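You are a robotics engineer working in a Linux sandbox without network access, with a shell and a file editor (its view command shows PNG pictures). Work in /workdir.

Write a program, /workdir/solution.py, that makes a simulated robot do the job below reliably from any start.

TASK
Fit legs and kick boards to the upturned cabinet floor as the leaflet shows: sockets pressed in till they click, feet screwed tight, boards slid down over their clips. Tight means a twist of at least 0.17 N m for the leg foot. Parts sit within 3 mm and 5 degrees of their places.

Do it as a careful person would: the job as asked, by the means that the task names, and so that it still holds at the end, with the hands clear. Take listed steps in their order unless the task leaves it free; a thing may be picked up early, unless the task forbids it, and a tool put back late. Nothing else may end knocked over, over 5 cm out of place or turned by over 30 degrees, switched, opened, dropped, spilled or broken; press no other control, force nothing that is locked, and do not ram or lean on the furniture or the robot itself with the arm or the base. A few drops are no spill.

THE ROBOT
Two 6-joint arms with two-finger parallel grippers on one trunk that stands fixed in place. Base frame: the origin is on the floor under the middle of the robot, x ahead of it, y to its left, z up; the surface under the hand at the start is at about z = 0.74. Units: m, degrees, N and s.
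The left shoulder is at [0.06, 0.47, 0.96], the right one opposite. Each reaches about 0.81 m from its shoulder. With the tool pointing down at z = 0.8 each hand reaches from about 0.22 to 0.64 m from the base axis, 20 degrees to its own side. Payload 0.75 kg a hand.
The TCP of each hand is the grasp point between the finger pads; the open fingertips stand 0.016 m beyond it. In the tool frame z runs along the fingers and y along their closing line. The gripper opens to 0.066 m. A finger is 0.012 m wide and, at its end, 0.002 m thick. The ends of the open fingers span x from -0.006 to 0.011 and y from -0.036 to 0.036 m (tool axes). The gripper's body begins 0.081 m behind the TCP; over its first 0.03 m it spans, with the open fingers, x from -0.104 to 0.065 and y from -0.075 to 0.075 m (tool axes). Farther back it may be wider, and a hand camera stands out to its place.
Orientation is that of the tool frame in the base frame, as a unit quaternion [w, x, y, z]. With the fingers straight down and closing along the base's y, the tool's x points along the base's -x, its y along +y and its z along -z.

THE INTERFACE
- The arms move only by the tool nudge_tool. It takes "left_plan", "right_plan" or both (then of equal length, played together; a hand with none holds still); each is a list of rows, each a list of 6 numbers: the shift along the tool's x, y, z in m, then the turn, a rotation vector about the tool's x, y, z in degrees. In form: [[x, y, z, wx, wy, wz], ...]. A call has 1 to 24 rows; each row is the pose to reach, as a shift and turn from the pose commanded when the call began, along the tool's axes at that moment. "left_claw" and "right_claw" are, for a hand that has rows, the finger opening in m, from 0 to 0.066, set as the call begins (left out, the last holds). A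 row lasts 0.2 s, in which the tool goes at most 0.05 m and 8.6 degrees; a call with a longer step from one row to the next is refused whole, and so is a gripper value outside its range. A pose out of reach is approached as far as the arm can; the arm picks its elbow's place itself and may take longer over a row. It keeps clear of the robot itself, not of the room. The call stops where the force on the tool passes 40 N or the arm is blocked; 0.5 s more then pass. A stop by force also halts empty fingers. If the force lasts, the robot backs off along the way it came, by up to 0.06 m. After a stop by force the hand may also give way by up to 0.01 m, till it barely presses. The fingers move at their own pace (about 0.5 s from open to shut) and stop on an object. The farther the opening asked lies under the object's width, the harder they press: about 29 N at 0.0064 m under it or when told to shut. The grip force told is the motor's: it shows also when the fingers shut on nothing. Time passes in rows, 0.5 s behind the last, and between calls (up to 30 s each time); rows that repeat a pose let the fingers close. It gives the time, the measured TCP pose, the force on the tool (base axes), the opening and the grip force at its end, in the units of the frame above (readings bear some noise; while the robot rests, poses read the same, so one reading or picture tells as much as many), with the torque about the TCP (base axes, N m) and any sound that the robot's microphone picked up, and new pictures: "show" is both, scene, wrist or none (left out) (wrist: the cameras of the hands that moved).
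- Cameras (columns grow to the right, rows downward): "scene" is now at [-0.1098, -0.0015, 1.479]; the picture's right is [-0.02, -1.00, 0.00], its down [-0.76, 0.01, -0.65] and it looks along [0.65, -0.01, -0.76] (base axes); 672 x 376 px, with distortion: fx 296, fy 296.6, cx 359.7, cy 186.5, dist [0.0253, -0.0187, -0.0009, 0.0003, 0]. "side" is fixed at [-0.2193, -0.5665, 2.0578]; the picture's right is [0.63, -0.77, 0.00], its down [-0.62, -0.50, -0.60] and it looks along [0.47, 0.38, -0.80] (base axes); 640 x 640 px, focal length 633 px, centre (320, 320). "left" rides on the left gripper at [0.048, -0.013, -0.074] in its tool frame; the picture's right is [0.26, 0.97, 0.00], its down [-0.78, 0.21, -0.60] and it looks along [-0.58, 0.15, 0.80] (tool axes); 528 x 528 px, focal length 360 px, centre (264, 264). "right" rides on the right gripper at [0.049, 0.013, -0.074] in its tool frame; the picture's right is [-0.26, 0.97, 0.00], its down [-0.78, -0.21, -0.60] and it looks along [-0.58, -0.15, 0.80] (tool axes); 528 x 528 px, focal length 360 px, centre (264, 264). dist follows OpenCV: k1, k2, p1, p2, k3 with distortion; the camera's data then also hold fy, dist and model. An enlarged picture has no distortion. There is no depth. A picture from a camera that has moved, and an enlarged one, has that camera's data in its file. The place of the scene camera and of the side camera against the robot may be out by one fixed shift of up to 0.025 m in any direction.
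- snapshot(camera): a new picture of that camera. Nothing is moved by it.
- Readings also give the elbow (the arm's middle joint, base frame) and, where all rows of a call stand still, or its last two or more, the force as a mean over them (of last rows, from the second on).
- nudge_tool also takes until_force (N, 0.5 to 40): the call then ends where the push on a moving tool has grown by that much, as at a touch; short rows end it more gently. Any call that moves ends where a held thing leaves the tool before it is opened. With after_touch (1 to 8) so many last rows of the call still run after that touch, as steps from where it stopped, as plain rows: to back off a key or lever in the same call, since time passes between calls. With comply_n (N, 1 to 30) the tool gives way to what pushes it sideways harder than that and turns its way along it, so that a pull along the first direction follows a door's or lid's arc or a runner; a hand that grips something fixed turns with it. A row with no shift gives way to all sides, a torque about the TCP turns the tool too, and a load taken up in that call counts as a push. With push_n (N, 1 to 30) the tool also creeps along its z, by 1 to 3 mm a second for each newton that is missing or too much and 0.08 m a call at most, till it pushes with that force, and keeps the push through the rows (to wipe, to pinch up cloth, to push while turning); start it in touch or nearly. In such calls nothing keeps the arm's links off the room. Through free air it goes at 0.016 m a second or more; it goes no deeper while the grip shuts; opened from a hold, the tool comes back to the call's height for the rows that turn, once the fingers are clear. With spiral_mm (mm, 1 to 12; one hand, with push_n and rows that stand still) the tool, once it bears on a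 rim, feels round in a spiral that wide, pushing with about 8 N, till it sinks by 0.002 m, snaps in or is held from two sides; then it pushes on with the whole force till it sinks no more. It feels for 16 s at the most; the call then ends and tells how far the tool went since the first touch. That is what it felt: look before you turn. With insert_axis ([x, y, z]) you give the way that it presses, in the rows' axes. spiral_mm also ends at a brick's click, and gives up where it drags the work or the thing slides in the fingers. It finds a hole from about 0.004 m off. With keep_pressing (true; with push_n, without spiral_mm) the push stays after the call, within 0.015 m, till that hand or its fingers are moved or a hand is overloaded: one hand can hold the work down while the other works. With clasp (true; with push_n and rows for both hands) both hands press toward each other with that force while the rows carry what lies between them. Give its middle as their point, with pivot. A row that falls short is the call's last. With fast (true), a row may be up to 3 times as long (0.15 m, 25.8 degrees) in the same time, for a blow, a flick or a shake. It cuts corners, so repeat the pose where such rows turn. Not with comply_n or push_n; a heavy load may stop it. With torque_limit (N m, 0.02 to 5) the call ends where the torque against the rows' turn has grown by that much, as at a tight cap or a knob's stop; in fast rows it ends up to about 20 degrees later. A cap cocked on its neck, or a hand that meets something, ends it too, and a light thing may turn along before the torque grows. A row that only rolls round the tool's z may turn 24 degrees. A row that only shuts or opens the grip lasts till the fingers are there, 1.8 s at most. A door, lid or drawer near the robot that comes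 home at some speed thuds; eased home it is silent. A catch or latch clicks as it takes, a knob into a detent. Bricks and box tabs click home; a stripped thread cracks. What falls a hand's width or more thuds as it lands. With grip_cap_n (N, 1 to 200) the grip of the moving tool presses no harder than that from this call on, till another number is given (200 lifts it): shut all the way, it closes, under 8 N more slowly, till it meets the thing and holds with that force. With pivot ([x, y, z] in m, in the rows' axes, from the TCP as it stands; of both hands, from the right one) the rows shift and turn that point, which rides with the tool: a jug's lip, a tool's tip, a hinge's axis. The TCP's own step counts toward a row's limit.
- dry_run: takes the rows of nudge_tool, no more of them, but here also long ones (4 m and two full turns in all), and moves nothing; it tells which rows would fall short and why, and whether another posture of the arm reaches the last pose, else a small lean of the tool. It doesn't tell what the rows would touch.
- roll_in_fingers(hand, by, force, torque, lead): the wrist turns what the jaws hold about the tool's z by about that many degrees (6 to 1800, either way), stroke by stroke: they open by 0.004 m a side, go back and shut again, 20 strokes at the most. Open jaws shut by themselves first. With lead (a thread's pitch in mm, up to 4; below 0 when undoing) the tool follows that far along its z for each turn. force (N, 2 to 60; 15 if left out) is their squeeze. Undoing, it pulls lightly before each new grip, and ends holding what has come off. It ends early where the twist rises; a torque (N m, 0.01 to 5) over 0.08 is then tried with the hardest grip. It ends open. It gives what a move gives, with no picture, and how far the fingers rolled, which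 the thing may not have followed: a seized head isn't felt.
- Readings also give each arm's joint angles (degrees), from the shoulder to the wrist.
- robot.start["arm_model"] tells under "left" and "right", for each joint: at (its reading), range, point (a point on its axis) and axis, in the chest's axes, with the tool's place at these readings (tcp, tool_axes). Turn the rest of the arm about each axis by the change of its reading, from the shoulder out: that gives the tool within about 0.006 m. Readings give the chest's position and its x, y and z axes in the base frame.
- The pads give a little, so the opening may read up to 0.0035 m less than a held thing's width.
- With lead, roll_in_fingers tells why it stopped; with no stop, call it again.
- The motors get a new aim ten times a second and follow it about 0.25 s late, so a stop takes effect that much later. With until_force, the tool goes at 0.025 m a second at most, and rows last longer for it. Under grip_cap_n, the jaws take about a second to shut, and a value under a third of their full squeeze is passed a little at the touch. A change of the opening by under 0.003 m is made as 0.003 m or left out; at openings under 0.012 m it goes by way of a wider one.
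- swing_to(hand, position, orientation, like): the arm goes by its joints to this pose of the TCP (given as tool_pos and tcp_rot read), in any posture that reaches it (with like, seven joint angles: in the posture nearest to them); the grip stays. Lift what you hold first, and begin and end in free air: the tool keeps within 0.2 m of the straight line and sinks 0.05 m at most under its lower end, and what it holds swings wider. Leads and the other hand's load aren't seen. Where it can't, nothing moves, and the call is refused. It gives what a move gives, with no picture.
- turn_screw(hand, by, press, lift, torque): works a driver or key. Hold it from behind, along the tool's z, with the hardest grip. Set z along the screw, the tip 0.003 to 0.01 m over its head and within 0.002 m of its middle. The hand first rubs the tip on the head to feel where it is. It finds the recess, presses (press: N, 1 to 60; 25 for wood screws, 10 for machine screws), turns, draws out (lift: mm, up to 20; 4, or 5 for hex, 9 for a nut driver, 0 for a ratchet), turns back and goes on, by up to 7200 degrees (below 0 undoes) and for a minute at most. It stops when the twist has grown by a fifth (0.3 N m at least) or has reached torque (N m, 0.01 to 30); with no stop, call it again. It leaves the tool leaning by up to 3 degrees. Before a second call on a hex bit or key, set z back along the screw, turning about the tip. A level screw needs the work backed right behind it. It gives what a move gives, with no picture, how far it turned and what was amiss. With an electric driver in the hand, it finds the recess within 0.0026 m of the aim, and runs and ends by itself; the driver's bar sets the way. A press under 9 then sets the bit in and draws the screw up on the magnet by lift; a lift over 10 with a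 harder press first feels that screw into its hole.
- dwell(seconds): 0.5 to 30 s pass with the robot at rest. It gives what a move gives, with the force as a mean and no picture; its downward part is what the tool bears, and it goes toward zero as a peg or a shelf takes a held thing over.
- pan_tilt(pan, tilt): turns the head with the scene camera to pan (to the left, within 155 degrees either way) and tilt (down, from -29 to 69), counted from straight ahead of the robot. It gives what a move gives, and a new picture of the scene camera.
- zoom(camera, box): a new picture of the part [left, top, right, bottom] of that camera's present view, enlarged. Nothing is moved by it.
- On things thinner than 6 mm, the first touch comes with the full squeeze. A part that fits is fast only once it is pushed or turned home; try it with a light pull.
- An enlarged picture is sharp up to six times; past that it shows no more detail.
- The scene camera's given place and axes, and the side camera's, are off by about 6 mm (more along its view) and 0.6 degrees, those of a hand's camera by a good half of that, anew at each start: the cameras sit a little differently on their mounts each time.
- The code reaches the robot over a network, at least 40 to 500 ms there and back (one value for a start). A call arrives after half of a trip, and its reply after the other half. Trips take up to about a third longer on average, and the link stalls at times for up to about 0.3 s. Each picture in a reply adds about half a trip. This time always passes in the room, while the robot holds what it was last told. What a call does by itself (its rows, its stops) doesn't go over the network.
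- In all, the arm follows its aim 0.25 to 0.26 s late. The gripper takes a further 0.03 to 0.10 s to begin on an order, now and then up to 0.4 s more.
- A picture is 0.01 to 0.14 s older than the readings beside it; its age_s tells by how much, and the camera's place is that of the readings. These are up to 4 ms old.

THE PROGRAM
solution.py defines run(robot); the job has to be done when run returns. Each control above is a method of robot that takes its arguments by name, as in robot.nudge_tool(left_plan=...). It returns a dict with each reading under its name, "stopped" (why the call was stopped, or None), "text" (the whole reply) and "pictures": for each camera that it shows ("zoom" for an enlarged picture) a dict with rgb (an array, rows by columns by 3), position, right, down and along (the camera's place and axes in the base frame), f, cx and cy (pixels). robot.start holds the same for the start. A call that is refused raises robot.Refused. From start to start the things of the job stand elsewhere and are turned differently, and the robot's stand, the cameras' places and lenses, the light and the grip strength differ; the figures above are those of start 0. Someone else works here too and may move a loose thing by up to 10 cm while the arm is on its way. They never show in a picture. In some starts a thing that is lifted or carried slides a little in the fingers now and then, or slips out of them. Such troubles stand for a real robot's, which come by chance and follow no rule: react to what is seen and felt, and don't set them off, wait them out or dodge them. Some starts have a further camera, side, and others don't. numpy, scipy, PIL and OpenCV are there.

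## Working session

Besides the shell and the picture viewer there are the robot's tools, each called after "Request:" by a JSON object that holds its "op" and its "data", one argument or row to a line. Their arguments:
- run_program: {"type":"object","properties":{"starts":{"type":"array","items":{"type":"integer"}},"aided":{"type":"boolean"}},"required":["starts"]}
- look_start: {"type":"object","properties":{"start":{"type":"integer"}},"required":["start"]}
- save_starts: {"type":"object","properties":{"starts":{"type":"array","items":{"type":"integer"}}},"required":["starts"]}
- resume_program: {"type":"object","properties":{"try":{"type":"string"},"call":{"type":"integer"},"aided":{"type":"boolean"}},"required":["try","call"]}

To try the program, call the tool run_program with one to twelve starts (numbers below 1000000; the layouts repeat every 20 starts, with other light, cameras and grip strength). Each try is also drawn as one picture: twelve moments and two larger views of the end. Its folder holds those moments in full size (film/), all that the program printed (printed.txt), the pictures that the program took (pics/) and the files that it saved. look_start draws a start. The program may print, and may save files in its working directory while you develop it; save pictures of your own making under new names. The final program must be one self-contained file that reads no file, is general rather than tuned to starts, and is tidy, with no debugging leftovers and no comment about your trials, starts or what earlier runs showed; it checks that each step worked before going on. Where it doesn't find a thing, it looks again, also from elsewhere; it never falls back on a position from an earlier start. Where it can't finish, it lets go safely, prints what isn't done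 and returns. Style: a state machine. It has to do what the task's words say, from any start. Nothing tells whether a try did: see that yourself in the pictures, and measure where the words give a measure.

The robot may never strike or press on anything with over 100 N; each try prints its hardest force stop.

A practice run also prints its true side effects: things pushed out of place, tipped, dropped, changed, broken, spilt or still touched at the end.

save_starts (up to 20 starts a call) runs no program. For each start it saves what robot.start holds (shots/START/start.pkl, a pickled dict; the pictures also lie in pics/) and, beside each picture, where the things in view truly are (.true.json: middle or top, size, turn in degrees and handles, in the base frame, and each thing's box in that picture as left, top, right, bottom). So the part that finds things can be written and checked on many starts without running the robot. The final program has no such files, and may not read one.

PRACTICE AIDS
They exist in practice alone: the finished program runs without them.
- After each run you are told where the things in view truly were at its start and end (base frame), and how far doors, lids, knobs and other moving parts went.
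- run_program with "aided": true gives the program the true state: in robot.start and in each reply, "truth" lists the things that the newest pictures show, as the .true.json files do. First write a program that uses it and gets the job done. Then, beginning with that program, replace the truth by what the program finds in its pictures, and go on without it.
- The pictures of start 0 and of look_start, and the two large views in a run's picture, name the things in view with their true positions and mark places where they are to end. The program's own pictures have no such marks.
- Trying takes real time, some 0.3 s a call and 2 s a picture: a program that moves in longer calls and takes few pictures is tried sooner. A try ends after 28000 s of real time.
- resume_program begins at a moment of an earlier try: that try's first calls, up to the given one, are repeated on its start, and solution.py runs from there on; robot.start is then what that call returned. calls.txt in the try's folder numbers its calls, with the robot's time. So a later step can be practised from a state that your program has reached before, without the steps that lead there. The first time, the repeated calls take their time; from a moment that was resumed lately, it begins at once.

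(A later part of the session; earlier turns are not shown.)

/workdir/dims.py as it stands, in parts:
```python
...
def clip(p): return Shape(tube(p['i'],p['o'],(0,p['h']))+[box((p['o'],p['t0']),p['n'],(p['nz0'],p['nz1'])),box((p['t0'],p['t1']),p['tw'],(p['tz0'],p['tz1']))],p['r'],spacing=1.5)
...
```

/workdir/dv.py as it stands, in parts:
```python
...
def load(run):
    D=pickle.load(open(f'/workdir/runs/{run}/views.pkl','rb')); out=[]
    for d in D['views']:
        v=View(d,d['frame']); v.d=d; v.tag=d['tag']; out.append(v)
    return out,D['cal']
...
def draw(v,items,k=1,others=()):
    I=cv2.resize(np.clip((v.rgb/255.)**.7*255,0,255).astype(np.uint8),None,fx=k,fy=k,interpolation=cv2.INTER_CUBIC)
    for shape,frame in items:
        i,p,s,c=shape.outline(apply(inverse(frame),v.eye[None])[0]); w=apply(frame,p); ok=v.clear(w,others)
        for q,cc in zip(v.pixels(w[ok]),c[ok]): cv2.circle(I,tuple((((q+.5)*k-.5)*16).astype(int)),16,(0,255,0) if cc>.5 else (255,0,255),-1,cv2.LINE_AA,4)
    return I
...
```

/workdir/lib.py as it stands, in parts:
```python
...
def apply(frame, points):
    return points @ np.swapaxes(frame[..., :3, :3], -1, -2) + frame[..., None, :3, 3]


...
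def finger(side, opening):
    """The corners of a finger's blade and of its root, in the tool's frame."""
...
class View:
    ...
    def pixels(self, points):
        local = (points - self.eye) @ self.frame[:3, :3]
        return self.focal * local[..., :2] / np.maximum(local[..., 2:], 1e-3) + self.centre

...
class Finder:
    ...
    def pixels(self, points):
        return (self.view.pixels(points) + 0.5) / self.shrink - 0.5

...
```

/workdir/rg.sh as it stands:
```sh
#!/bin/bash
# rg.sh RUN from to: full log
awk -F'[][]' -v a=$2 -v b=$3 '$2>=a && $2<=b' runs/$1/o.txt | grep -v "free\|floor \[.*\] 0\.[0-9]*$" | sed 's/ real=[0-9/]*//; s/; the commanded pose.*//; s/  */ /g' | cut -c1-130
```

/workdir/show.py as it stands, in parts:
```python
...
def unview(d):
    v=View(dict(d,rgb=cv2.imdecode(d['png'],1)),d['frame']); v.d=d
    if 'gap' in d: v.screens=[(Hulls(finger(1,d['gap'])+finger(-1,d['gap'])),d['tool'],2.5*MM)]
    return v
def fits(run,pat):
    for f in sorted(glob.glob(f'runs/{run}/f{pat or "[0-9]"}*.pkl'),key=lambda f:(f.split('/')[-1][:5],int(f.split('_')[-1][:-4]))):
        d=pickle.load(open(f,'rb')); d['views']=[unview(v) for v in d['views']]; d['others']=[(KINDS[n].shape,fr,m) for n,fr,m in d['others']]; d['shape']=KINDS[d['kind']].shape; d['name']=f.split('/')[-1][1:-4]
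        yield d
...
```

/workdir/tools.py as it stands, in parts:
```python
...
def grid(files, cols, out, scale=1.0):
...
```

```bash
cd /workdir; ./rg.sh 028_start21 800 875
```

```text
[800] == long board #16 left at [277. 120. 785.] tilt 0 cost 0.0 t=1649 mem=855
[802] seen [ 1. 3.7 0. 0. 0. -0.2] 0.72
[807] in hand [-1.73 0.91 0.81 -0.39 -0.34 0.03] gap 15.5 0.91
[809] in hand [ 0.12 -0.03 -0.38 -0.04 0.15 -0.05] gap 15.5 0.88
[810] guide clip [-0.6 0.5 1.8] [ 0. 0. -0.9] 0.88
[812] in hand [ 0.22 -0.01 -0.5 -0.09 0.12 -0.06] gap 15.5 0.88
[813] guide clip [-0. 0.5 -0.3] [ 0. 0. -1.] 0.76
[813] entry [-0.33 0.49 0.73 0.11] tilt 1 [-49. 27. 87. 0. 66. 40.]
[814] to 0.0 F0: [ 0.6 1.3 -2.8 0.2 0.2 0.3] [ 0. -1. -1.]
[815] to 0.0 F0: [ 0.4 0.9 -0.3 0. -0.1 0.1] [ 0. -1. -0.]
[816] to -5.5 F1: [ 0. 1.2 -6.8 0.1 -0.2 -0.2] [ 0. -0. -1.]
[817] in hand [-0.31 -0.02 0.71 0.18 -0.18 0.08] gap 15.5 0.81
[818] to -5.5 F1: [ 0.9 0.9 -6.8 0.1 -0.1 -0.3] [ 1. -0. -0.]
[819] in hand [ 0.17 0.03 -0.17 -0.05 0.13 -0.11] gap 15.5 0.84
[820] to -26.7 F0: [ 0.4 -0. -26.1 0.2 -0.2 0. ] [ 0. 0. -1.]
[821] to -45.1 F0: [ 0.7 -0.3 -45.1 0.2 -0.3 -0. ] [ 1. -2. -0.]
[822] to -45.1 F3: [ 0.7 -0.4 -45.3 0.1 -0.3 0. ] [-0. 1. 6.]
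[823] to 0.0 F0: [ 0.7 -0.4 -45.3 0.1 -0.3 0. ] [-0. 0. 4.]
[826] gauge long board -0.6 0.77
[830] == short board #17 right at [ 407. -315. 785.] tilt 20 cost 0.3 t=1701 mem=856
[832] seen [-7.6 3.5 8. 0. 0. 0. ] 0.74
[832] == short board #17 right at [ 400. -311. 793.] tilt 20 cost 0.3 t=1706 mem=856
[834] seen [ 1. 0.1 0. 0. 0. -0. ] 0.73
[839] in hand [-1.17 -0.47 -1.21 1.24 1.08 -0.09] gap 15.5 0.82
[841] in hand [ 0.1 -0.21 1.29 -0.33 -0.78 -0.27] gap 15.5 0.88
[842] guide clip [-1.1 -0. 0.1] [0. 0. 0.1] 0.67
[844] in hand [-0.08 0.03 -0.07 0. 0.06 0.04] gap 15.5 0.92
[845] guide clip [ 0.5 0.6 -1.1] [0. 0. 0.3] 0.68
[845] entry [-0.33 0.24 -0.48 -0.23] tilt 21 [ 52. 49. 47. -17. 70. 59.]
[846] to 0.0 F0: [-7.7 3.6 -1.1 -0.2 0.5 0.7] [-2. 0. 2.]
[847] to 0.0 F0: [-3.7 1.6 -1.6 -0.2 0.2 0.2] [-3. -2. 1.]
[848] to -5.5 F1: [ 7.5 -6.2 -9.3 -0.3 -0.2 -0.7] [ 1. 2. -1.]
[849] in hand [19.63 0.14 -9.86 -1.2 19.15 -0.55] gap 15.5 0.81
[850] to -5.5 F1: [ 10. -9. -18.2 -1.5 0.6 -1.7] [ 1. 0. -1.]
[851] in hand [ 0.08 0.12 -0.12 -0. 0.03 0.12] gap 15.5 0.79
[852] to -5.5 F1: [ 9.5 -14.4 -20.8 -1.8 0.6 -1.8] [-0. -0. -1.]
[853] in hand [-1.23 -0.95 0.7 0.35 -0.57 -1.16] gap 15.5 0.71
[854] to -40.2 F0: [ 10.8 -9.6 -44.1 -1.4 -0.4 -1.2] [-2. -1. 5.]
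[855] to -44.3 F3: [ 14.5 -7.1 -44.1 -0.7 -0.7 -0.6] [-5. 1. 14.]
[856] to 0.0 F0: [ 19.1 -8. -43.8 -1.3 -1.3 -1.2] [-7. -5. 9.]
[859] gauge short board nan 0.17
[864] GONE [('strip', [513.0, -160.0], np.float64(0.55))]
[870] NEW [('strip', 514, -171, 0.59, 'up')] missing []
[870] == inspect t=1764 mem=856
[872] gauge short board nan 0.16
```

```bash
cd /workdir; ./rg.sh 028_start36 850 965
```

```text
[854] wheel n=67 sq=4 twist 0.06 [-0.8 0.8 -1.8 0.3 0. -0.2]
[855] gauge foot 0.2 0.70
[857] wheel n=7 sq=12 twist 0.24 [ 2.4 1.8 0.3 -0.2 -0.2 0.5]
[859] wheel n=7 sq=12 twist 0.45 [ 1.9 0.6 2.8 -0.2 -0.1 0. ]
[865] == long board #16 right at [ 417. -219. 793.] tilt 30 cost 0.5 t=1762 mem=861
[867] seen [ 0.4 -0.3 0. 0. 0. -0. ] 0.73
[872] in hand [ 0.32 1.02 1.22 -0.62 -0.37 -0.62] gap 15.6 0.95
[875] in hand [-0.12 -0.19 -0.05 0.09 0.41 0.16] gap 15.6 0.95
[876] guide clip [ 0.4 1.5 -0.9] [ 0. 0. -1.5] 0.74
[879] in hand [-0.04 -0.04 0.1 0.02 -0.09 -0. ] gap 15.6 0.95
[880] guide clip [0.3 0.5 0.6] [ 0. 0. -1.3] 0.81
[880] entry [ 0.37 0.99 -0.14 -0.12] tilt 30 [ 59. 54. 44. 16. 58. 139.]
[881] to 0.0 F0: [-3.1 -2.3 -5.6 -0.7 0.3 0.3] [ 0. -0. -1.]
[882] to 0.0 F0: [ 0.9 -1. -0.8 -0.1 0. -0.1] [ 1. 1. -1.]
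[883] to -5.5 F1: [ 0.9 -1.5 -8.6 -0.4 0.1 -0.1] [-2. -2. -1.]
[884] in hand [-0.37 -0.08 0.19 -0.05 0.38 0.13] gap 15.6 0.91
[885] to -5.5 F1: [ 2.7 3.8 2.3 0.9 -0.3 -0.2] [-2. -1. 4.]
[886] in hand [-4.24 -0.67 -2.63 0.39 -4.18 0.4 ] gap 15.6 0.90
[887] to -6.7 F3: [ -1.2 0.9 -15.4 -0.6 0.2 0.3] [ 2. 6. -2.]
[888] in hand [-3.89 0.22 -3.97 -0.14 -4.64 0.03] gap 15.6 0.87
[889] to -39.7 F0: [ 0.1 1.3 -39.5 0.2 0. 0.1] [-0. -0. -1.]
[890] to -42.3 F0: [ 0.2 1.1 -42.1 0.2 0. 0.1] [ 0. 2. -1.]
[891] to -42.3 F3: [ 0.5 0.7 -43.5 -0. 0. 0.2] [-3. -6. 4.]
[892] to 0.0 F0: [ 0.4 0.7 -43.5 -0. 0.2 0.3] [-2. -3. 3.]
[895] gauge long board -0.8 0.92
[900] == short board #17 right at [ 411. -295. 793.] tilt 20 cost 0.2 t=1825 mem=861
[902] seen [ 0.4 -0.3 0. 0. 0. 0.1] 0.81
[909] in hand [-0.49 -0.79 -0.48 1.01 0.33 -0.16] gap 15.6 0.91
[911] in hand [ 0.7 0.14 -0.25 -0.11 -0.17 -0.05] gap 15.6 0.88
[912] guide clip [-0.5 -0. -0.3] [ 0. 0. -0.8] 0.69
[915] in hand [-0.7 0.02 0.24 -0. 0.15 0.08] gap 15.6 0.93
[916] guide clip [ 0.2 0.4 -1.1] [ 0. 0. -1.9] 0.67
[916] entry [-0.18 0.17 -0.7 -0.31] tilt 20 [ 53. 50. 45. -19. 72. 53.]
[917] to 0.0 F0: [-0. -2.5 -4.9 -0.5 0.3 0.1] [-1. -0. -1.]
[918] to 0.0 F0: [-0.3 -0.9 0.4 -0.1 0.3 -0.1] [-1. -1. -1.]
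[919] to -5.5 F1: [ 0.3 -0. -7.8 0.1 -0. 0.1] [-0. 1. -0.]
[920] in hand [ 0.78 0.06 -0.37 -0.1 0.3 -0.21] gap 15.6 0.86
[921] to -5.5 F1: [-0.1 0.5 -7.4 0.3 0.1 -0.1] [ 1. 0. -1.]
[922] in hand [-0.11 0.06 0.08 -0.05 0.01 0.05] gap 15.6 0.88
[923] to -27.6 F0: [ 0.5 1.1 -26. 0.3 -0.1 -0.2] [-0. 0. 0.]
[924] to -43.6 F0: [ 0.4 -0.2 -41.9 0.3 -0.1 -0.5] [ 1. -0. 2.]
[925] to -43.6 F3: [ 0.4 -0.4 -42.8 0.2 -0.1 -0.4] [ 0. -1. 5.]
[926] to 0.0 F0: [ 0.1 -0.5 -42.8 0.1 -0. -0.5] [-2. -2. -0.]
[929] gauge short board -1.3 0.90
[934] == corner trim #18 right at [ 467. -417. 785.] tilt 5 cost 0.1 t=1885 mem=861
[936] seen [ 0.2 -0.4 0. 0. 0. 1. ] 0.76
[941] in hand [-0.86 -1.25 0.8 0.79 0.22 0.22] gap 26.6 0.73
[944] in hand [-0. 0.11 -0.07 -0.07 -0.01 -0.13] gap 26.6 0.74
[945] guide long board [ 0.9 3.5 -1.5] [0. 0. 0.1] 0.83
[947] in hand [ 0.06 -0.06 -0.17 0.05 -0.06 0.09] gap 26.6 0.74
[948] guide short board [-1.4 1.7 -0.6] [ 0. 0. -0.8] 0.83
[948] entry [ 0.66 2.03 -1.02 -0.58] tilt 5 [ 58. 42. 49. -7. 87. -125.]
[949] to 0.0 F0: [ 0.2 -1. 0.8 -0.3 0. -0.4] [3. 4. 0.]
[950] to -5.5 F1: [ 0.5 0.6 -0.2 0.6 -0.4 0.2] [2. 3. 8.]
[951] to -5.5 F1: [-0.7 1.4 -0. 0.7 -0.2 0.4] [2. 3. 4.]
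[952] to -5.5 F1: [-0.5 0.5 -0.1 0.6 -0.1 0.2] [0. 1. 2.]
[953] to -5.5 F1: [-0.5 0.4 -0.1 0.6 -0.1 -0.3] [2. 2. 4.]
[954] to -5.5 F1: [-0.2 0.5 -0.2 0.7 -0.2 0.2] [1. 2. 6.]
[955] to -5.5 F1: [ 0.1 0.1 -0.1 0.6 -0.2 -0.1] [1. 3. 6.]
[956] to -5.5 F1: [ 0.7 1.2 2. 0.8 -0.3 0.2] [0. 1. 1.]
[957] to -5.5 F1: [-1.3 -1.7 0. 0.6 -0.1 -0.1] [ 0. -2. 3.]
[958] to 10.0 F0: [ 0.1 -0.6 17.5 0.7 -0.2 0.2] [-2. -4. -2.]
[960] in hand [-1.46 0.83 -0.17 -0.63 -0.86 0.01] gap 26.6 0.75
[961] guide long board [ 1. 3.2 -1.4] [0. 0. 0.1] 0.86
[963] in hand [ 0.11 -0.08 -0.12 0.04 0. 0.2 ] gap 26.6 0.70
[964] guide short board [-1.3 1.8 -0.7] [ 0. 0. -0.8] 0.85
[964] entry [ 0.71 2.1 -1.07 -0.59] tilt 6 [ 58. 41. 51. -8. 85. -125.]
[965] to 0.0 F0: [ 2.4 -2.1 10.6 0.6 -0.2 -0.3] [-1. -3. -1.]
```

```bash
cd /workdir; ./rg.sh 028_start33 935 1070 | grep -v "floor \["
```

```text
[935] to -7.4 F3: [-2.2 3.9 -9.4 -0.4 0.3 0.2] [1. 2. 1.]
[936] in hand [-3.04 0.44 -0.73 -0.14 -3.6 -0.27] gap 15.5 0.97
[937] to -5.5 F1: [ 0.9 -0.4 -5.8 -0. -0. 0.1] [0. 2. 1.]
[938] in hand [ 0.44 -0.07 0.4 0.08 -2.22 0.08] gap 15.5 0.96
[939] to -6.4 F3: [-0.5 3.1 -9.1 -0.1 0.2 0.4] [2. 4. 6.]
[940] in hand [-4.37 0.11 0.21 -0.11 -3.78 -0.19] gap 15.5 0.95
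[941] to -5.5 F1: [ 1.5 1. -5.1 0.3 -0. -0.3] [0. 2. 1.]
[942] in hand [ 1.7 -0.16 1.47 0.09 -2.07 0.27] gap 15.5 0.94
[943] to -6.5 F3: [-0.2 5.9 -9.4 0.1 0.3 0.2] [0. 2. 6.]
[944] in hand [ 2.6 0.06 1.2 0. -3.98 -0.22] gap 15.5 0.88
[945] to -5.5 F1: [ 1.8 -3. -5.6 0.3 0.2 -0.4] [-1. -1. 1.]
[946] in hand [-2.94 0.02 0.32 0.13 -3.25 0.17] gap 15.5 0.88
[947] to -5.5 F1: [ 0.1 -1. -7.2 -0.1 0.1 0.1] [ 0. 1. -0.]
[948] in hand [-0.01 0.01 0.1 0.02 -0.82 -0.14] gap 15.5 0.83
[949] to -5.5 F1: [-0.6 -2.1 -8.6 -0.3 0.2 0.3] [ 1. 0. -0.]
[950] in hand [ 2.6 -0.01 1.26 -0.06 0.28 0.08] gap 15.5 0.87
[951] to -28.5 F0: [ 2. -5.1 -32.3 -0.2 0.7 -0.5] [-1. -1. -2.]
[952] to -42.5 F0: [ 2.3 -2.5 -42.5 -0. 0.3 -0.2] [-0. 0. 1.]
[953] to -42.5 F3: [ 2.4 -2.2 -42.7 0.1 0.2 -0.2] [-1. 0. 6.]
[954] to 0.0 F0: [ 2.2 -2. -42.4 0.2 0.3 -0.1] [-0. 1. 1.]
[957] gauge long board 6.8 0.70
[961] == fasten t=2285 mem=892
[961] tamp #16 right tilt 0
[966] to -6.8 F5: [ 0.4 0. -6.5 0.3 0. -0.2] [-0. -1. 8.]
[967] to -6.8 F10: [ 0.5 0. -6.5 0.2 0.1 -0.1] [-1. 1. 13.]
[971] gauge long board nan 0.57
[975] == short board #17 right at [ 423. -543. 785.] tilt 0 cost 0.3 t=2314 mem=892
[978] seen [1.1 0.4 0. 0. 0. 0.1] 0.85
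[983] in hand [-2.39 0.81 2.4 -0.56 0.08 0.04] gap 15.5 0.86
[986] in hand [-0.98 0.01 0.01 0.02 0.28 -0.02] gap 15.5 0.90
[987] guide clip [ 1.1 0.7 -2.6] [ 0. 0. -1.2] 0.63
[989] in hand [ 3.36 0. -0.27 0.06 -0.15 0.04] gap 15.5 0.91
[990] guide clip [ 0.6 0. -0.2] [0. 0. 0.5] 0.75
[990] entry [ 0.86 0.37 -1.39 0.22] tilt 1 [34. 36. 68. 3. 76. 32.]
[991] to 0.0 F0: [ 3.5 -11.1 -3.1 -1.1 0.1 0.3] [ 2. -2. 1.]
[992] to 0.0 F0: [ 3.1 -7.9 -0.4 -0.6 0.2 -0.2] [ 1. -5. -0.]
[993] to -5.5 F1: [ 3.1 -4.9 -5.5 -0.2 -0. -0.1] [ 1. -5. 1.]
[994] in hand [ 7.06 -2.64 4.57 0.81 11.68 -5.68] gap 16.9 0.50
[995] to -5.5 F1: [-0.7 6.2 -5.5 0.5 0.3 -1. ] [-0. -3. 1.]
[996] in hand [ 8.43 -0.05 -5.39 0.05 1.58 -2.9 ] gap 17.3 0.81
[997] to -5.5 F1: [ 1.7 7.4 -7.5 0.5 0.3 -1.4] [-1. -4. 0.]
[998] in hand [ 5.75 1.69 -4.62 1.49 2.94 6.83] gap 15.5 0.87
[999] to -5.5 F1: [ 2.2 9.6 -5.7 1.6 0.2 1.3] [ 0. 0. -2.]
[1000] in hand [-0.08 0.35 1.68 -0.63 0.65 0.55] gap 15.5 0.92
[1001] to -5.5 F1: [ 3.9 8.3 -6.9 1.3 0.2 0.8] [ 0. 0. -1.]
[1002] in hand [ 1.79 0.14 -4.55 1. -0.24 -0.36] gap 15.5 0.87
[1003] to -7.3 F3: [ -3.1 10.2 -18.6 0.3 1.6 0.3] [-4. -4. -2.]
[1004] in hand [ 0.89 -0.76 -2.67 1.28 0.33 0.02] gap 15.5 0.85
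[1005] to -37.1 F0: [ 3.8 10.6 -34. 1.7 0.1 0.7] [-4. -2. 5.]
[1006] to -41.0 F0: [ 5. 10.8 -33.8 1.7 -0.2 0.8] [-4. -2. 9.]
[1007] to -41.0 F4: [ 5.5 11.2 -33.6 1.9 -0.4 0.9] [-2. -1. 14.]
[1008] to -41.0 F9: [ 5.5 10.9 -33.7 1.8 -0.4 0.8] [-2. -2. 16.]
[1009] to -41.0 F3: [ 9.3 12.7 -36.4 1. 0.3 0.4] [-10. -8. 14.]
[1010] to 0.0 F0: [ 12.3 13.4 -36.3 1.7 0.7 0.2] [-7. -7. 6.]
[1010] >>> Setback: the short board stuck on its way down.
[1011] set down at [272. 57. 740.]
[1014] in hand [-1.94 -0.53 1.68 -0.03 -1.2 0.95] gap 15.5 0.89
[1015] to 0.0 F0: [-0.3 -0.9 -1.1 0. 0.1 -0.1] [ 1. -1. 0.]
[1016] to -2.5 F0: [-0.1 -0.7 3.8 0.1 0. -0.1] [-3. -7. 8.]
[1023] == inspect t=2425 mem=892
[1025] gauge short board nan 0.14
[1027] gauge clip 0.3 0.83
[1029] gauge clip 1.6 0.84
[1034] == short board #17 right at [276. 57. 785.] tilt 5 cost 0.9 t=2452 mem=892
[1037] seen [-0.6 2.9 0. 0. 0. -0.2] 0.76
[1044] in hand [-0.78 0.49 2.43 -0.26 0.54 0.02] gap 15.5 0.96
[1047] in hand [ 4.24 -0.01 0.72 -0.09 -0.19 -0.07] gap 15.5 0.94
[1048] guide clip [ 1.8 0.9 -2.7] [ 0. 0. -0.5] 0.62
[1050] in hand [-1.96 0. 1.12 -0.29 -0.17 -0.12] gap 15.5 0.92
[1051] guide clip [-0.7 0.5 -0.8] [ 0. 0. -0.7] 0.73
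[1051] entry [ 0.56 0.75 -1.77 0.12] tilt 5 [34. 41. 59. 6. 84. 35.]
[1052] to 0.0 F0: [ 3.4 -10. -1.8 -0.9 0. 0.2] [ 0. -4. 2.]
[1053] to 0.0 F0: [ 3.1 -7.9 -1.4 -0.7 0.2 -0.1] [ 1. -4. 1.]
[1054] to -5.5 F1: [ 2.8 -4.5 -6.6 -0.1 0.1 -0.2] [ 0. -5. 1.]
[1055] in hand [17.61 -3.48 3.2 1.5 18.16 -4.61] gap 17.3 0.57
[1056] to -5.5 F1: [ 1.2 6. -10.6 0.3 0.8 -1.6] [ 0. -2. 1.]
[1057] in hand [-4. 2.23 0.41 -0.66 -1.29 3.3 ] gap 15.5 0.84
[1058] to -5.5 F1: [-1.2 6.6 -9.7 0.8 0.8 -1.9] [-2. -2. 5.]
[1059] in hand [ 1.59 0.58 -0.44 -0.27 -2.36 1.3 ] gap 15.5 0.91
[1060] to -27.2 F0: [ -2.2 13. -18. 1.2 0.1 -1.6] [-6. -5. 17.]
[1061] to -38.0 F0: [ -3.7 13.7 -22.8 1.5 0.2 -1.6] [-11. -8. 21.]
[1062] to -38.0 F4: [ -5.1 12.9 -28.7 1.3 0.6 -1.7] [-7. -5. 22.]
[1063] to -40.5 F0: [ -4.6 13.4 -28.6 1.4 0.3 -1.6] [-10. -6. 21.]
[1064] to -40.5 F4: [ -4.1 13.8 -29.3 1.5 0.2 -1.6] [-7. -6. 22.]
[1065] to -40.5 F9: [ -4.1 13. -30.3 1.3 0.5 -1.7] [-6. -5. 25.]
[1066] to -40.5 F3: [ -3.6 11.8 -31.9 0.8 0.6 -2.5] [-13. -14. 23.]
[1067] to 0.0 F0: [ -3.9 10.3 -32.3 0.5 0.9 -3.6] [ -7. -10. 11.]
[1067] >>> Setback: the short board stuck on its way down.
[1068] set down at [272. 9. 740.]
```

```bash
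cd /workdir; cat show.py; python3 show.py 028_start33 986 987 989 990 1047 1050
```

```text
"""show.py RUN call[_k] ... : overlays of the fits made at these calls -> tmp/s.jpg"""
from dv import *
import sys
def unview(d):
    v=View(dict(d,rgb=cv2.imdecode(d['png'],1)),d['frame']); v.d=d
    if 'gap' in d: v.screens=[(Hulls(finger(1,d['gap'])+finger(-1,d['gap'])),d['tool'],2.5*MM)]
    return v
def fits(run,pat):
    for f in sorted(glob.glob(f'runs/{run}/f{pat or "[0-9]"}*.pkl'),key=lambda f:(f.split('/')[-1][:5],int(f.split('_')[-1][:-4]))):
        d=pickle.load(open(f,'rb')); d['views']=[unview(v) for v in d['views']]; d['others']=[(KINDS[n].shape,fr,m) for n,fr,m in d['others']]; d['shape']=KINDS[d['kind']].shape; d['name']=f.split('/')[-1][1:-4]
        yield d
if __name__=='__main__':
    ims=[]
    for c in sys.argv[2:]:
        for d in fits(sys.argv[1],c.zfill(4) if '_' not in c else c.split('_')[0].zfill(4)+'_'+c.split('_')[1]):
            for v in d['views']:
                I=draw(v,[(d['shape'],d['found'])],1,d['others']); cv2.putText(I,f"{d['name']} {d['who']} {d['share']:.2f}",(4,16),0,.5,(255,255,0),1); ims.append(I)
    grid(ims,min(len(ims),3 if len(ims)<7 else 4),'tmp/s.jpg',1 if len(ims)<7 else .8)
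```

View /workdir/tmp/s.jpg

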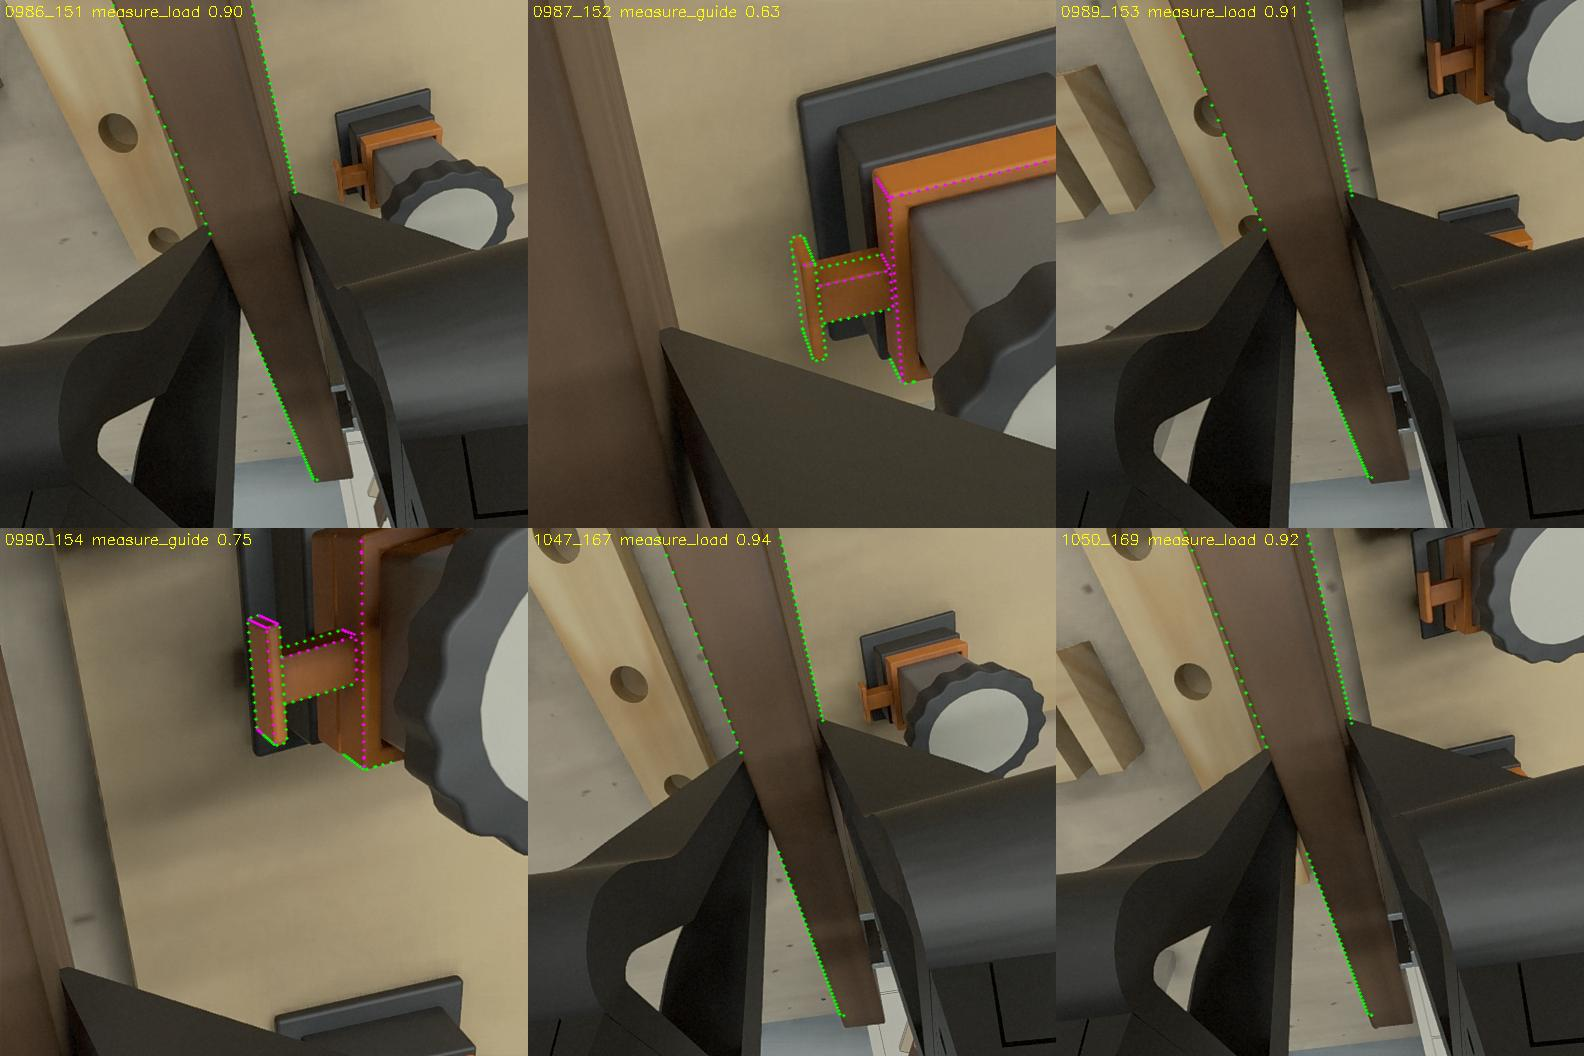

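```bash
cd /workdir; python3 - <<'E'
from show import *
ims=[]
for run,cs in (('028_start36',(875,911,944,945)),('028_start21',(809,841)),('028_start33',(929,957))):
    for c in cs:
        for d in fits(run,'%04d'%c):
            v=d['views'][0]
            I=draw(v,[(d['shape'],d['found'])],1,d['others']); cv2.putText(I,f"{run[-2:]} {d['name']} {d['who']} {d['share']:.2f}",(4,16),0,.5,(255,255,0),1); ims.append(I)
grid(ims,4,'tmp/s.jpg',.85)
E
ls runs/028_start36 | grep -v "^[fso][0-9v]"; cat src/p5*
```

```text
calls.txt
film
film.png
log.pkl
o.txt
pics
printed.txt
solution.py
# ---------------------------------------------------------------- calibration

class Head:
    """The scene camera, set to look over the bench."""

    def __init__(self, robot):
        self.robot = robot
        picture = robot.pan_tilt(pan=0, tilt=52)["pictures"]["scene"]
        self.correction = np.eye(4)
        self.whole = View(picture, camera_pose(picture))

    def look(self, points, margin=0.0):
        """An enlarged picture that takes in these points."""
        picture = self.robot.zoom(camera="scene", box=self.whole.box(points, margin))["pictures"]["zoom"]
        return View(picture, self.correction @ camera_pose(picture))

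    def overview(self, bench, rows, columns):
        """One picture of the bench, put together from enlarged ones."""
        (near, right), (far, left) = bench
        pixels = self.whole.pixels(np.array([[x, y, z] for x in (near, far - 0.06) for y in (right + 0.04, left - 0.04)
                                             for z in (BENCH_Z, BENCH_Z + 0.06)]))
        low, high = np.maximum(pixels.min(0), 0), np.minimum(pixels.max(0), self.whole.size)
        tile = (high - low) / [columns, rows]
        scale = min(1 / ((tile + 6) / self.whole.size).max(), 3.4)
        centre = (self.whole.centre - low) * scale
        whole = View({"rgb": np.zeros((*((high - low) * scale).astype(int)[::-1], 3), np.uint8),
                      "f": self.whole.focal * scale, "cx": centre[0], "cy": centre[1]}, self.whole.frame)
        for column, row in itertools.product(range(columns), range(rows)):
            corners = low + tile * [[column, row], [column + 1, row + 1]] + [[-3], [3]]
            view = self.look(self.whole.on_level(corners, BENCH_Z))
            cv2.warpPerspective(view.rgb, whole.matrix @ np.linalg.inv(view.matrix), whole.size.tolist(), whole.rgb,
                                cv2.INTER_LINEAR, cv2.BORDER_TRANSPARENT)
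        return whole

    def settle(self, given, true):
        self.correction = true @ inverse(given) @ self.correction
        self.whole.frame = true @ inverse(given) @ self.whole.frame


def level_pose(x, y, z, angle):
    return pose((x, y, z), axis_turn(2, angle))


def sight_floor(head):
    """The head camera's pose as given, and its pose in the floor's frame."""
    for x, y in itertools.product((0.48, 0.58, 0.40), (-0.05, -0.2, 0.1)):
        view = head.look([x, y, FLOOR_Z] + CORNERS * [0.2, 0.3, 0])
        camera = find_holes(view, least=9)
        if camera is not None:
            closer = head.look(apply(view.frame @ inverse(camera), HOLES * 1.35))
            better = find_holes(closer, least=9)
            return view.frame, camera if better is None else better
    raise Trouble("the cabinet floor was not found")


def lookouts(arm, floor, count):
    """Well spread postures in which the hand's camera sees a floor's holes from on high."""
    random = np.random.default_rng(0)
    draws = random.uniform((-150, -60, -25, 0.22, -0.1, -0.15), (50, 28, 25, 0.42, 0.45, 0.15), (6000, 6))
    tools = np.tile(np.eye(4), (len(draws), 1, 1))
    tools[:, :3, :3] = Rotation.from_euler("ZYX", draws[:, :3] * [arm.sign, 1, 1], degrees=True).as_matrix()
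    tools = tools @ TOOL_DOWN
    sight = arm.mount[:3, 3] + draws[:, 3:4] * unit(np.c_[draws[:, 5], -draws[:, 4], np.ones(len(draws))] @ arm.mount[:3, :3].T)
    tools[:, :3, 3] = floor[:3, 3] - (tools[:, :3, :3] @ sight[..., None])[..., 0]
    joints = arm.solve(tools)
    usable = (joints[:, 2] > 36 * DEG) & (tools[:, 2, 3] > 0.92) & (abs(tools[:, 0, 3] - 0.42) < 0.2)
    usable &= unit((tools @ arm.mount)[:, :3, 3] - floor[:3, 3])[:, 2] > 0.62
    holes = apply(floor, HOLES * 1.15)
    shown = np.array([arm.view_from(tool, OPEN).clear(holes).sum() for tool in tools[usable]])
    if len(shown) < 3 * count:
        return []
    joints = joints[usable][shown >= min(14, np.sort(shown)[-3 * count])]
    chosen, scale = [joints[0]], joints.std(0)
    while len(chosen) < count:
        spread = np.linalg.norm((joints[:, None] - chosen) / scale, axis=-1).min(1)
        chosen.append(joints[spread.argmax()])
    return sorted(chosen, key=lambda one: one[5])


def fit_calibration(arms, sights, rough):
    """Set each arm's joint offsets, base and camera mount; give the floor's pose."""
    def adopt(values):
        for arm, own in zip(arms, values[3:].reshape(-1, 17)):
            arm.offsets, arm.mount = own[:6], arm.given_mount @ step_pose(own[6:12])
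            arm.base = pose(arm.shoulder) @ step_pose(np.r_[own[12:], 0]) @ pose(-arm.shoulder)
        return level_pose(values[0], values[1], FLOOR_Z, values[2])

    def misfits(values):
        floor = adopt(values)
        out = [0.3 * (values[:2] - rough[:2, 3]) / 0.03]
        for arm, own in zip(arms, values[3:].reshape(-1, 17)):
            out.append(0.3 * own / np.repeat([0.05, 0.003, 0.006, 0.003, 0.0015, 0.003], [6, 3, 3, 2, 1, 2]))
            if sights[arm.side]:
                joints, cameras = map(np.array, zip(*sights[arm.side]))
                steps = pose_step(inverse(floor @ cameras) @ arm.tool_at(joints) @ arm.mount)
                out.append((steps / np.repeat([MM, DEG / 3], 3)).ravel())
        return np.concatenate(out)

    start = np.r_[rough[:2, 3], heading(rough), np.zeros(17 * len(arms))]
    return adopt(least_squares(misfits, start, x_scale=0.01, loss="soft_l1").x)


def calibrate(head, arms, count=12):
    """Calibrate both arms and the head on the floor's holes; give the floor's pose."""
    given, camera = sight_floor(head)
    floor, sights = given @ inverse(camera), {arm.side: [] for arm in arms}
    for arm in arms:
        unread = []
        for joints in lookouts(arm, floor, count):
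            arm.follow([joints] * 3, claw=OPEN)
            view = arm.look()
            unread.append((arm.joints, view))
            for joints, view in unread[::-1]:
                view.frame = arm.tool_at(joints) @ arm.mount
                seen = find_holes(view, least=10)
                if seen is not None:
                    sights[arm.side].append((joints, seen))
                    unread = [one for one in unread if one[1] is not view]
                    floor = fit_calibration(arms, sights, floor)
        arm.follow([arm.rest])
        if len(sights[arm.side]) < 5:
            raise Trouble(f"the {arm.side} hand's camera did not make out the floor's holes")
    if gap(inverse(camera), inverse(sight_floor(head)[1]))[0] > 4 * MM:
        raise Trouble("the cabinet floor was moved while the arms were measured")
    head.settle(given, floor @ camera)
    return floor
```

View /workdir/tmp/s.jpg

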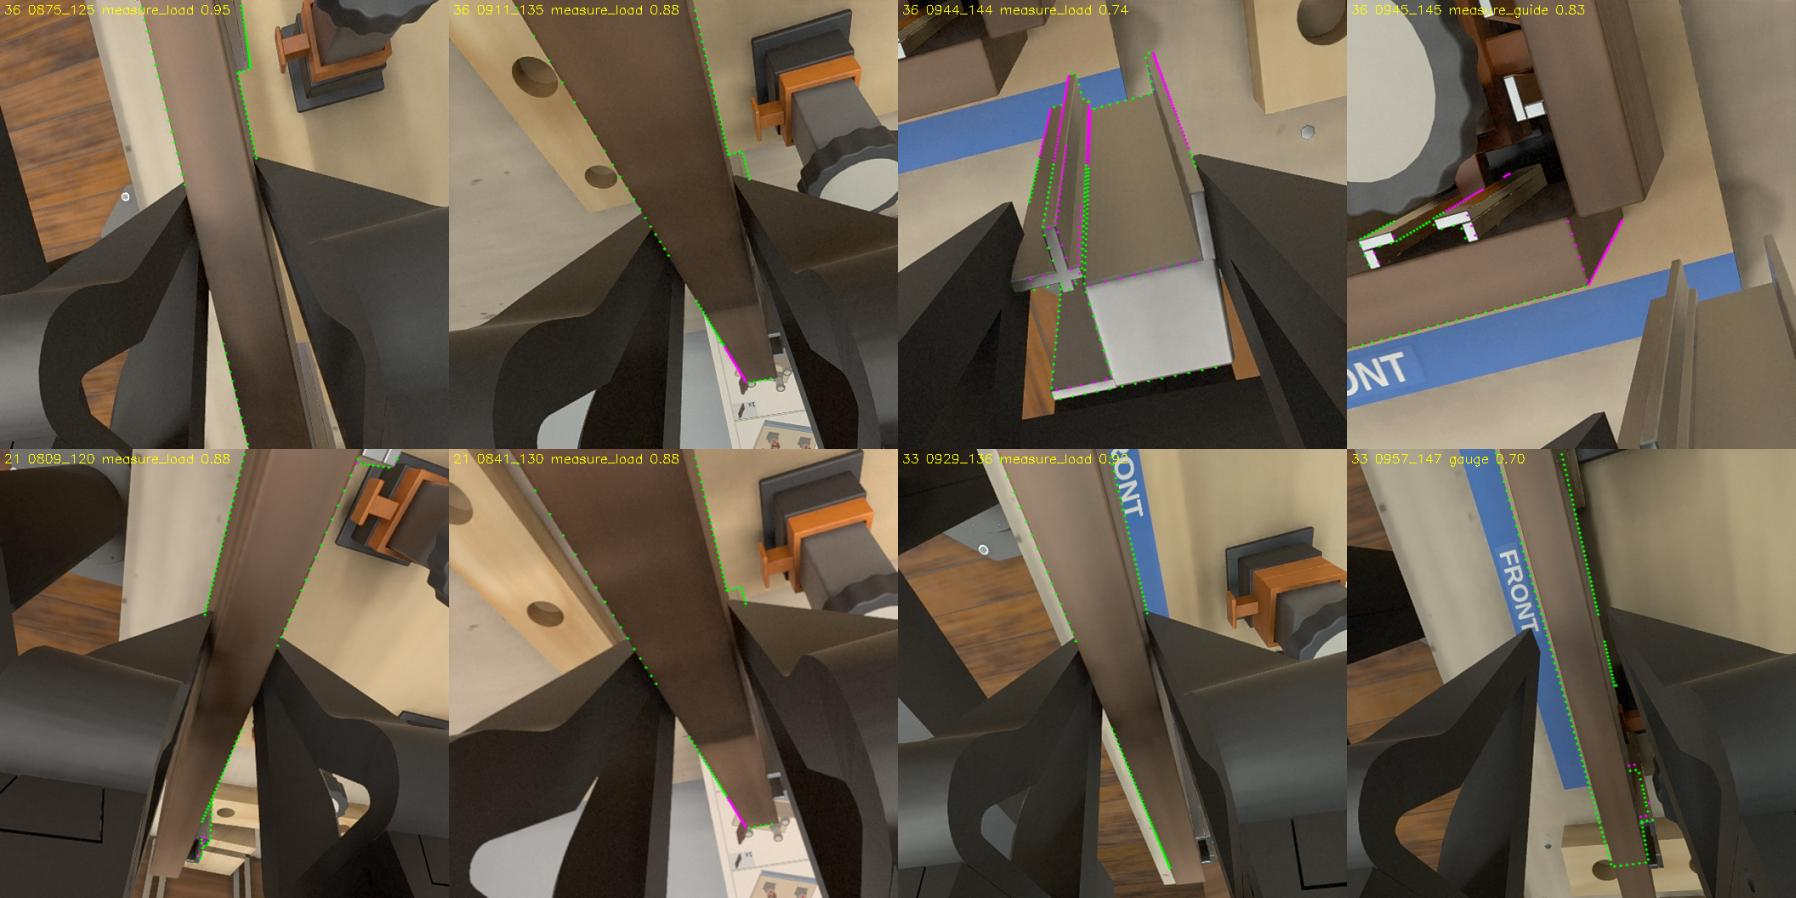

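```bash
cd /workdir; grep -n "finger_margin" src/*.py; python3 - <<'E'
from show import *
ims=[]
for run,cs in (('028_start36',(875,)),('028_start21',(809,)),('028_start33',(929,986))):
    for c in cs:
        for d in fits(run,'%04d'%c):
            v=d['views'][0]; I=v.rgb.copy()
            for m,col in ((0,(0,255,0)),):
                for cloud in finger(1,v.d['gap'])+finger(-1,v.d['gap']):
                    px=v.pixels(apply(v.d['tool'],cloud)).clip(-3000,3000)
                    cv2.polylines(I,[cv2.convexHull(px.round().astype(np.int32))],True,col,1)
            ims.append(I)
import glob
for f in sorted(glob.glob('runs/028_start33/ov*.pkl')):
    n=int(f[-8:-4])
    if 955<n<980:
        v=unview(pickle.load(open(f,'rb'))); p=v.pixels(np.array([[.47,.03,.8]]))[0].astype(int)
        ims.append(cv2.resize(v.rgb[p[1]-170:p[1]+170,p[0]-170:p[0]+170],(528,528),interpolation=cv2.INTER_CUBIC))
grid(ims,3,'tmp/s.jpg',1)
E
```

```text
src/p4_arm.py:67:        self.lens, self.finger_margin = start["pictures"][side], 2.5 * MM
src/p4_arm.py:112:        view.screens = [(fingers(round(opening, 3)), tool, self.finger_margin)]
```

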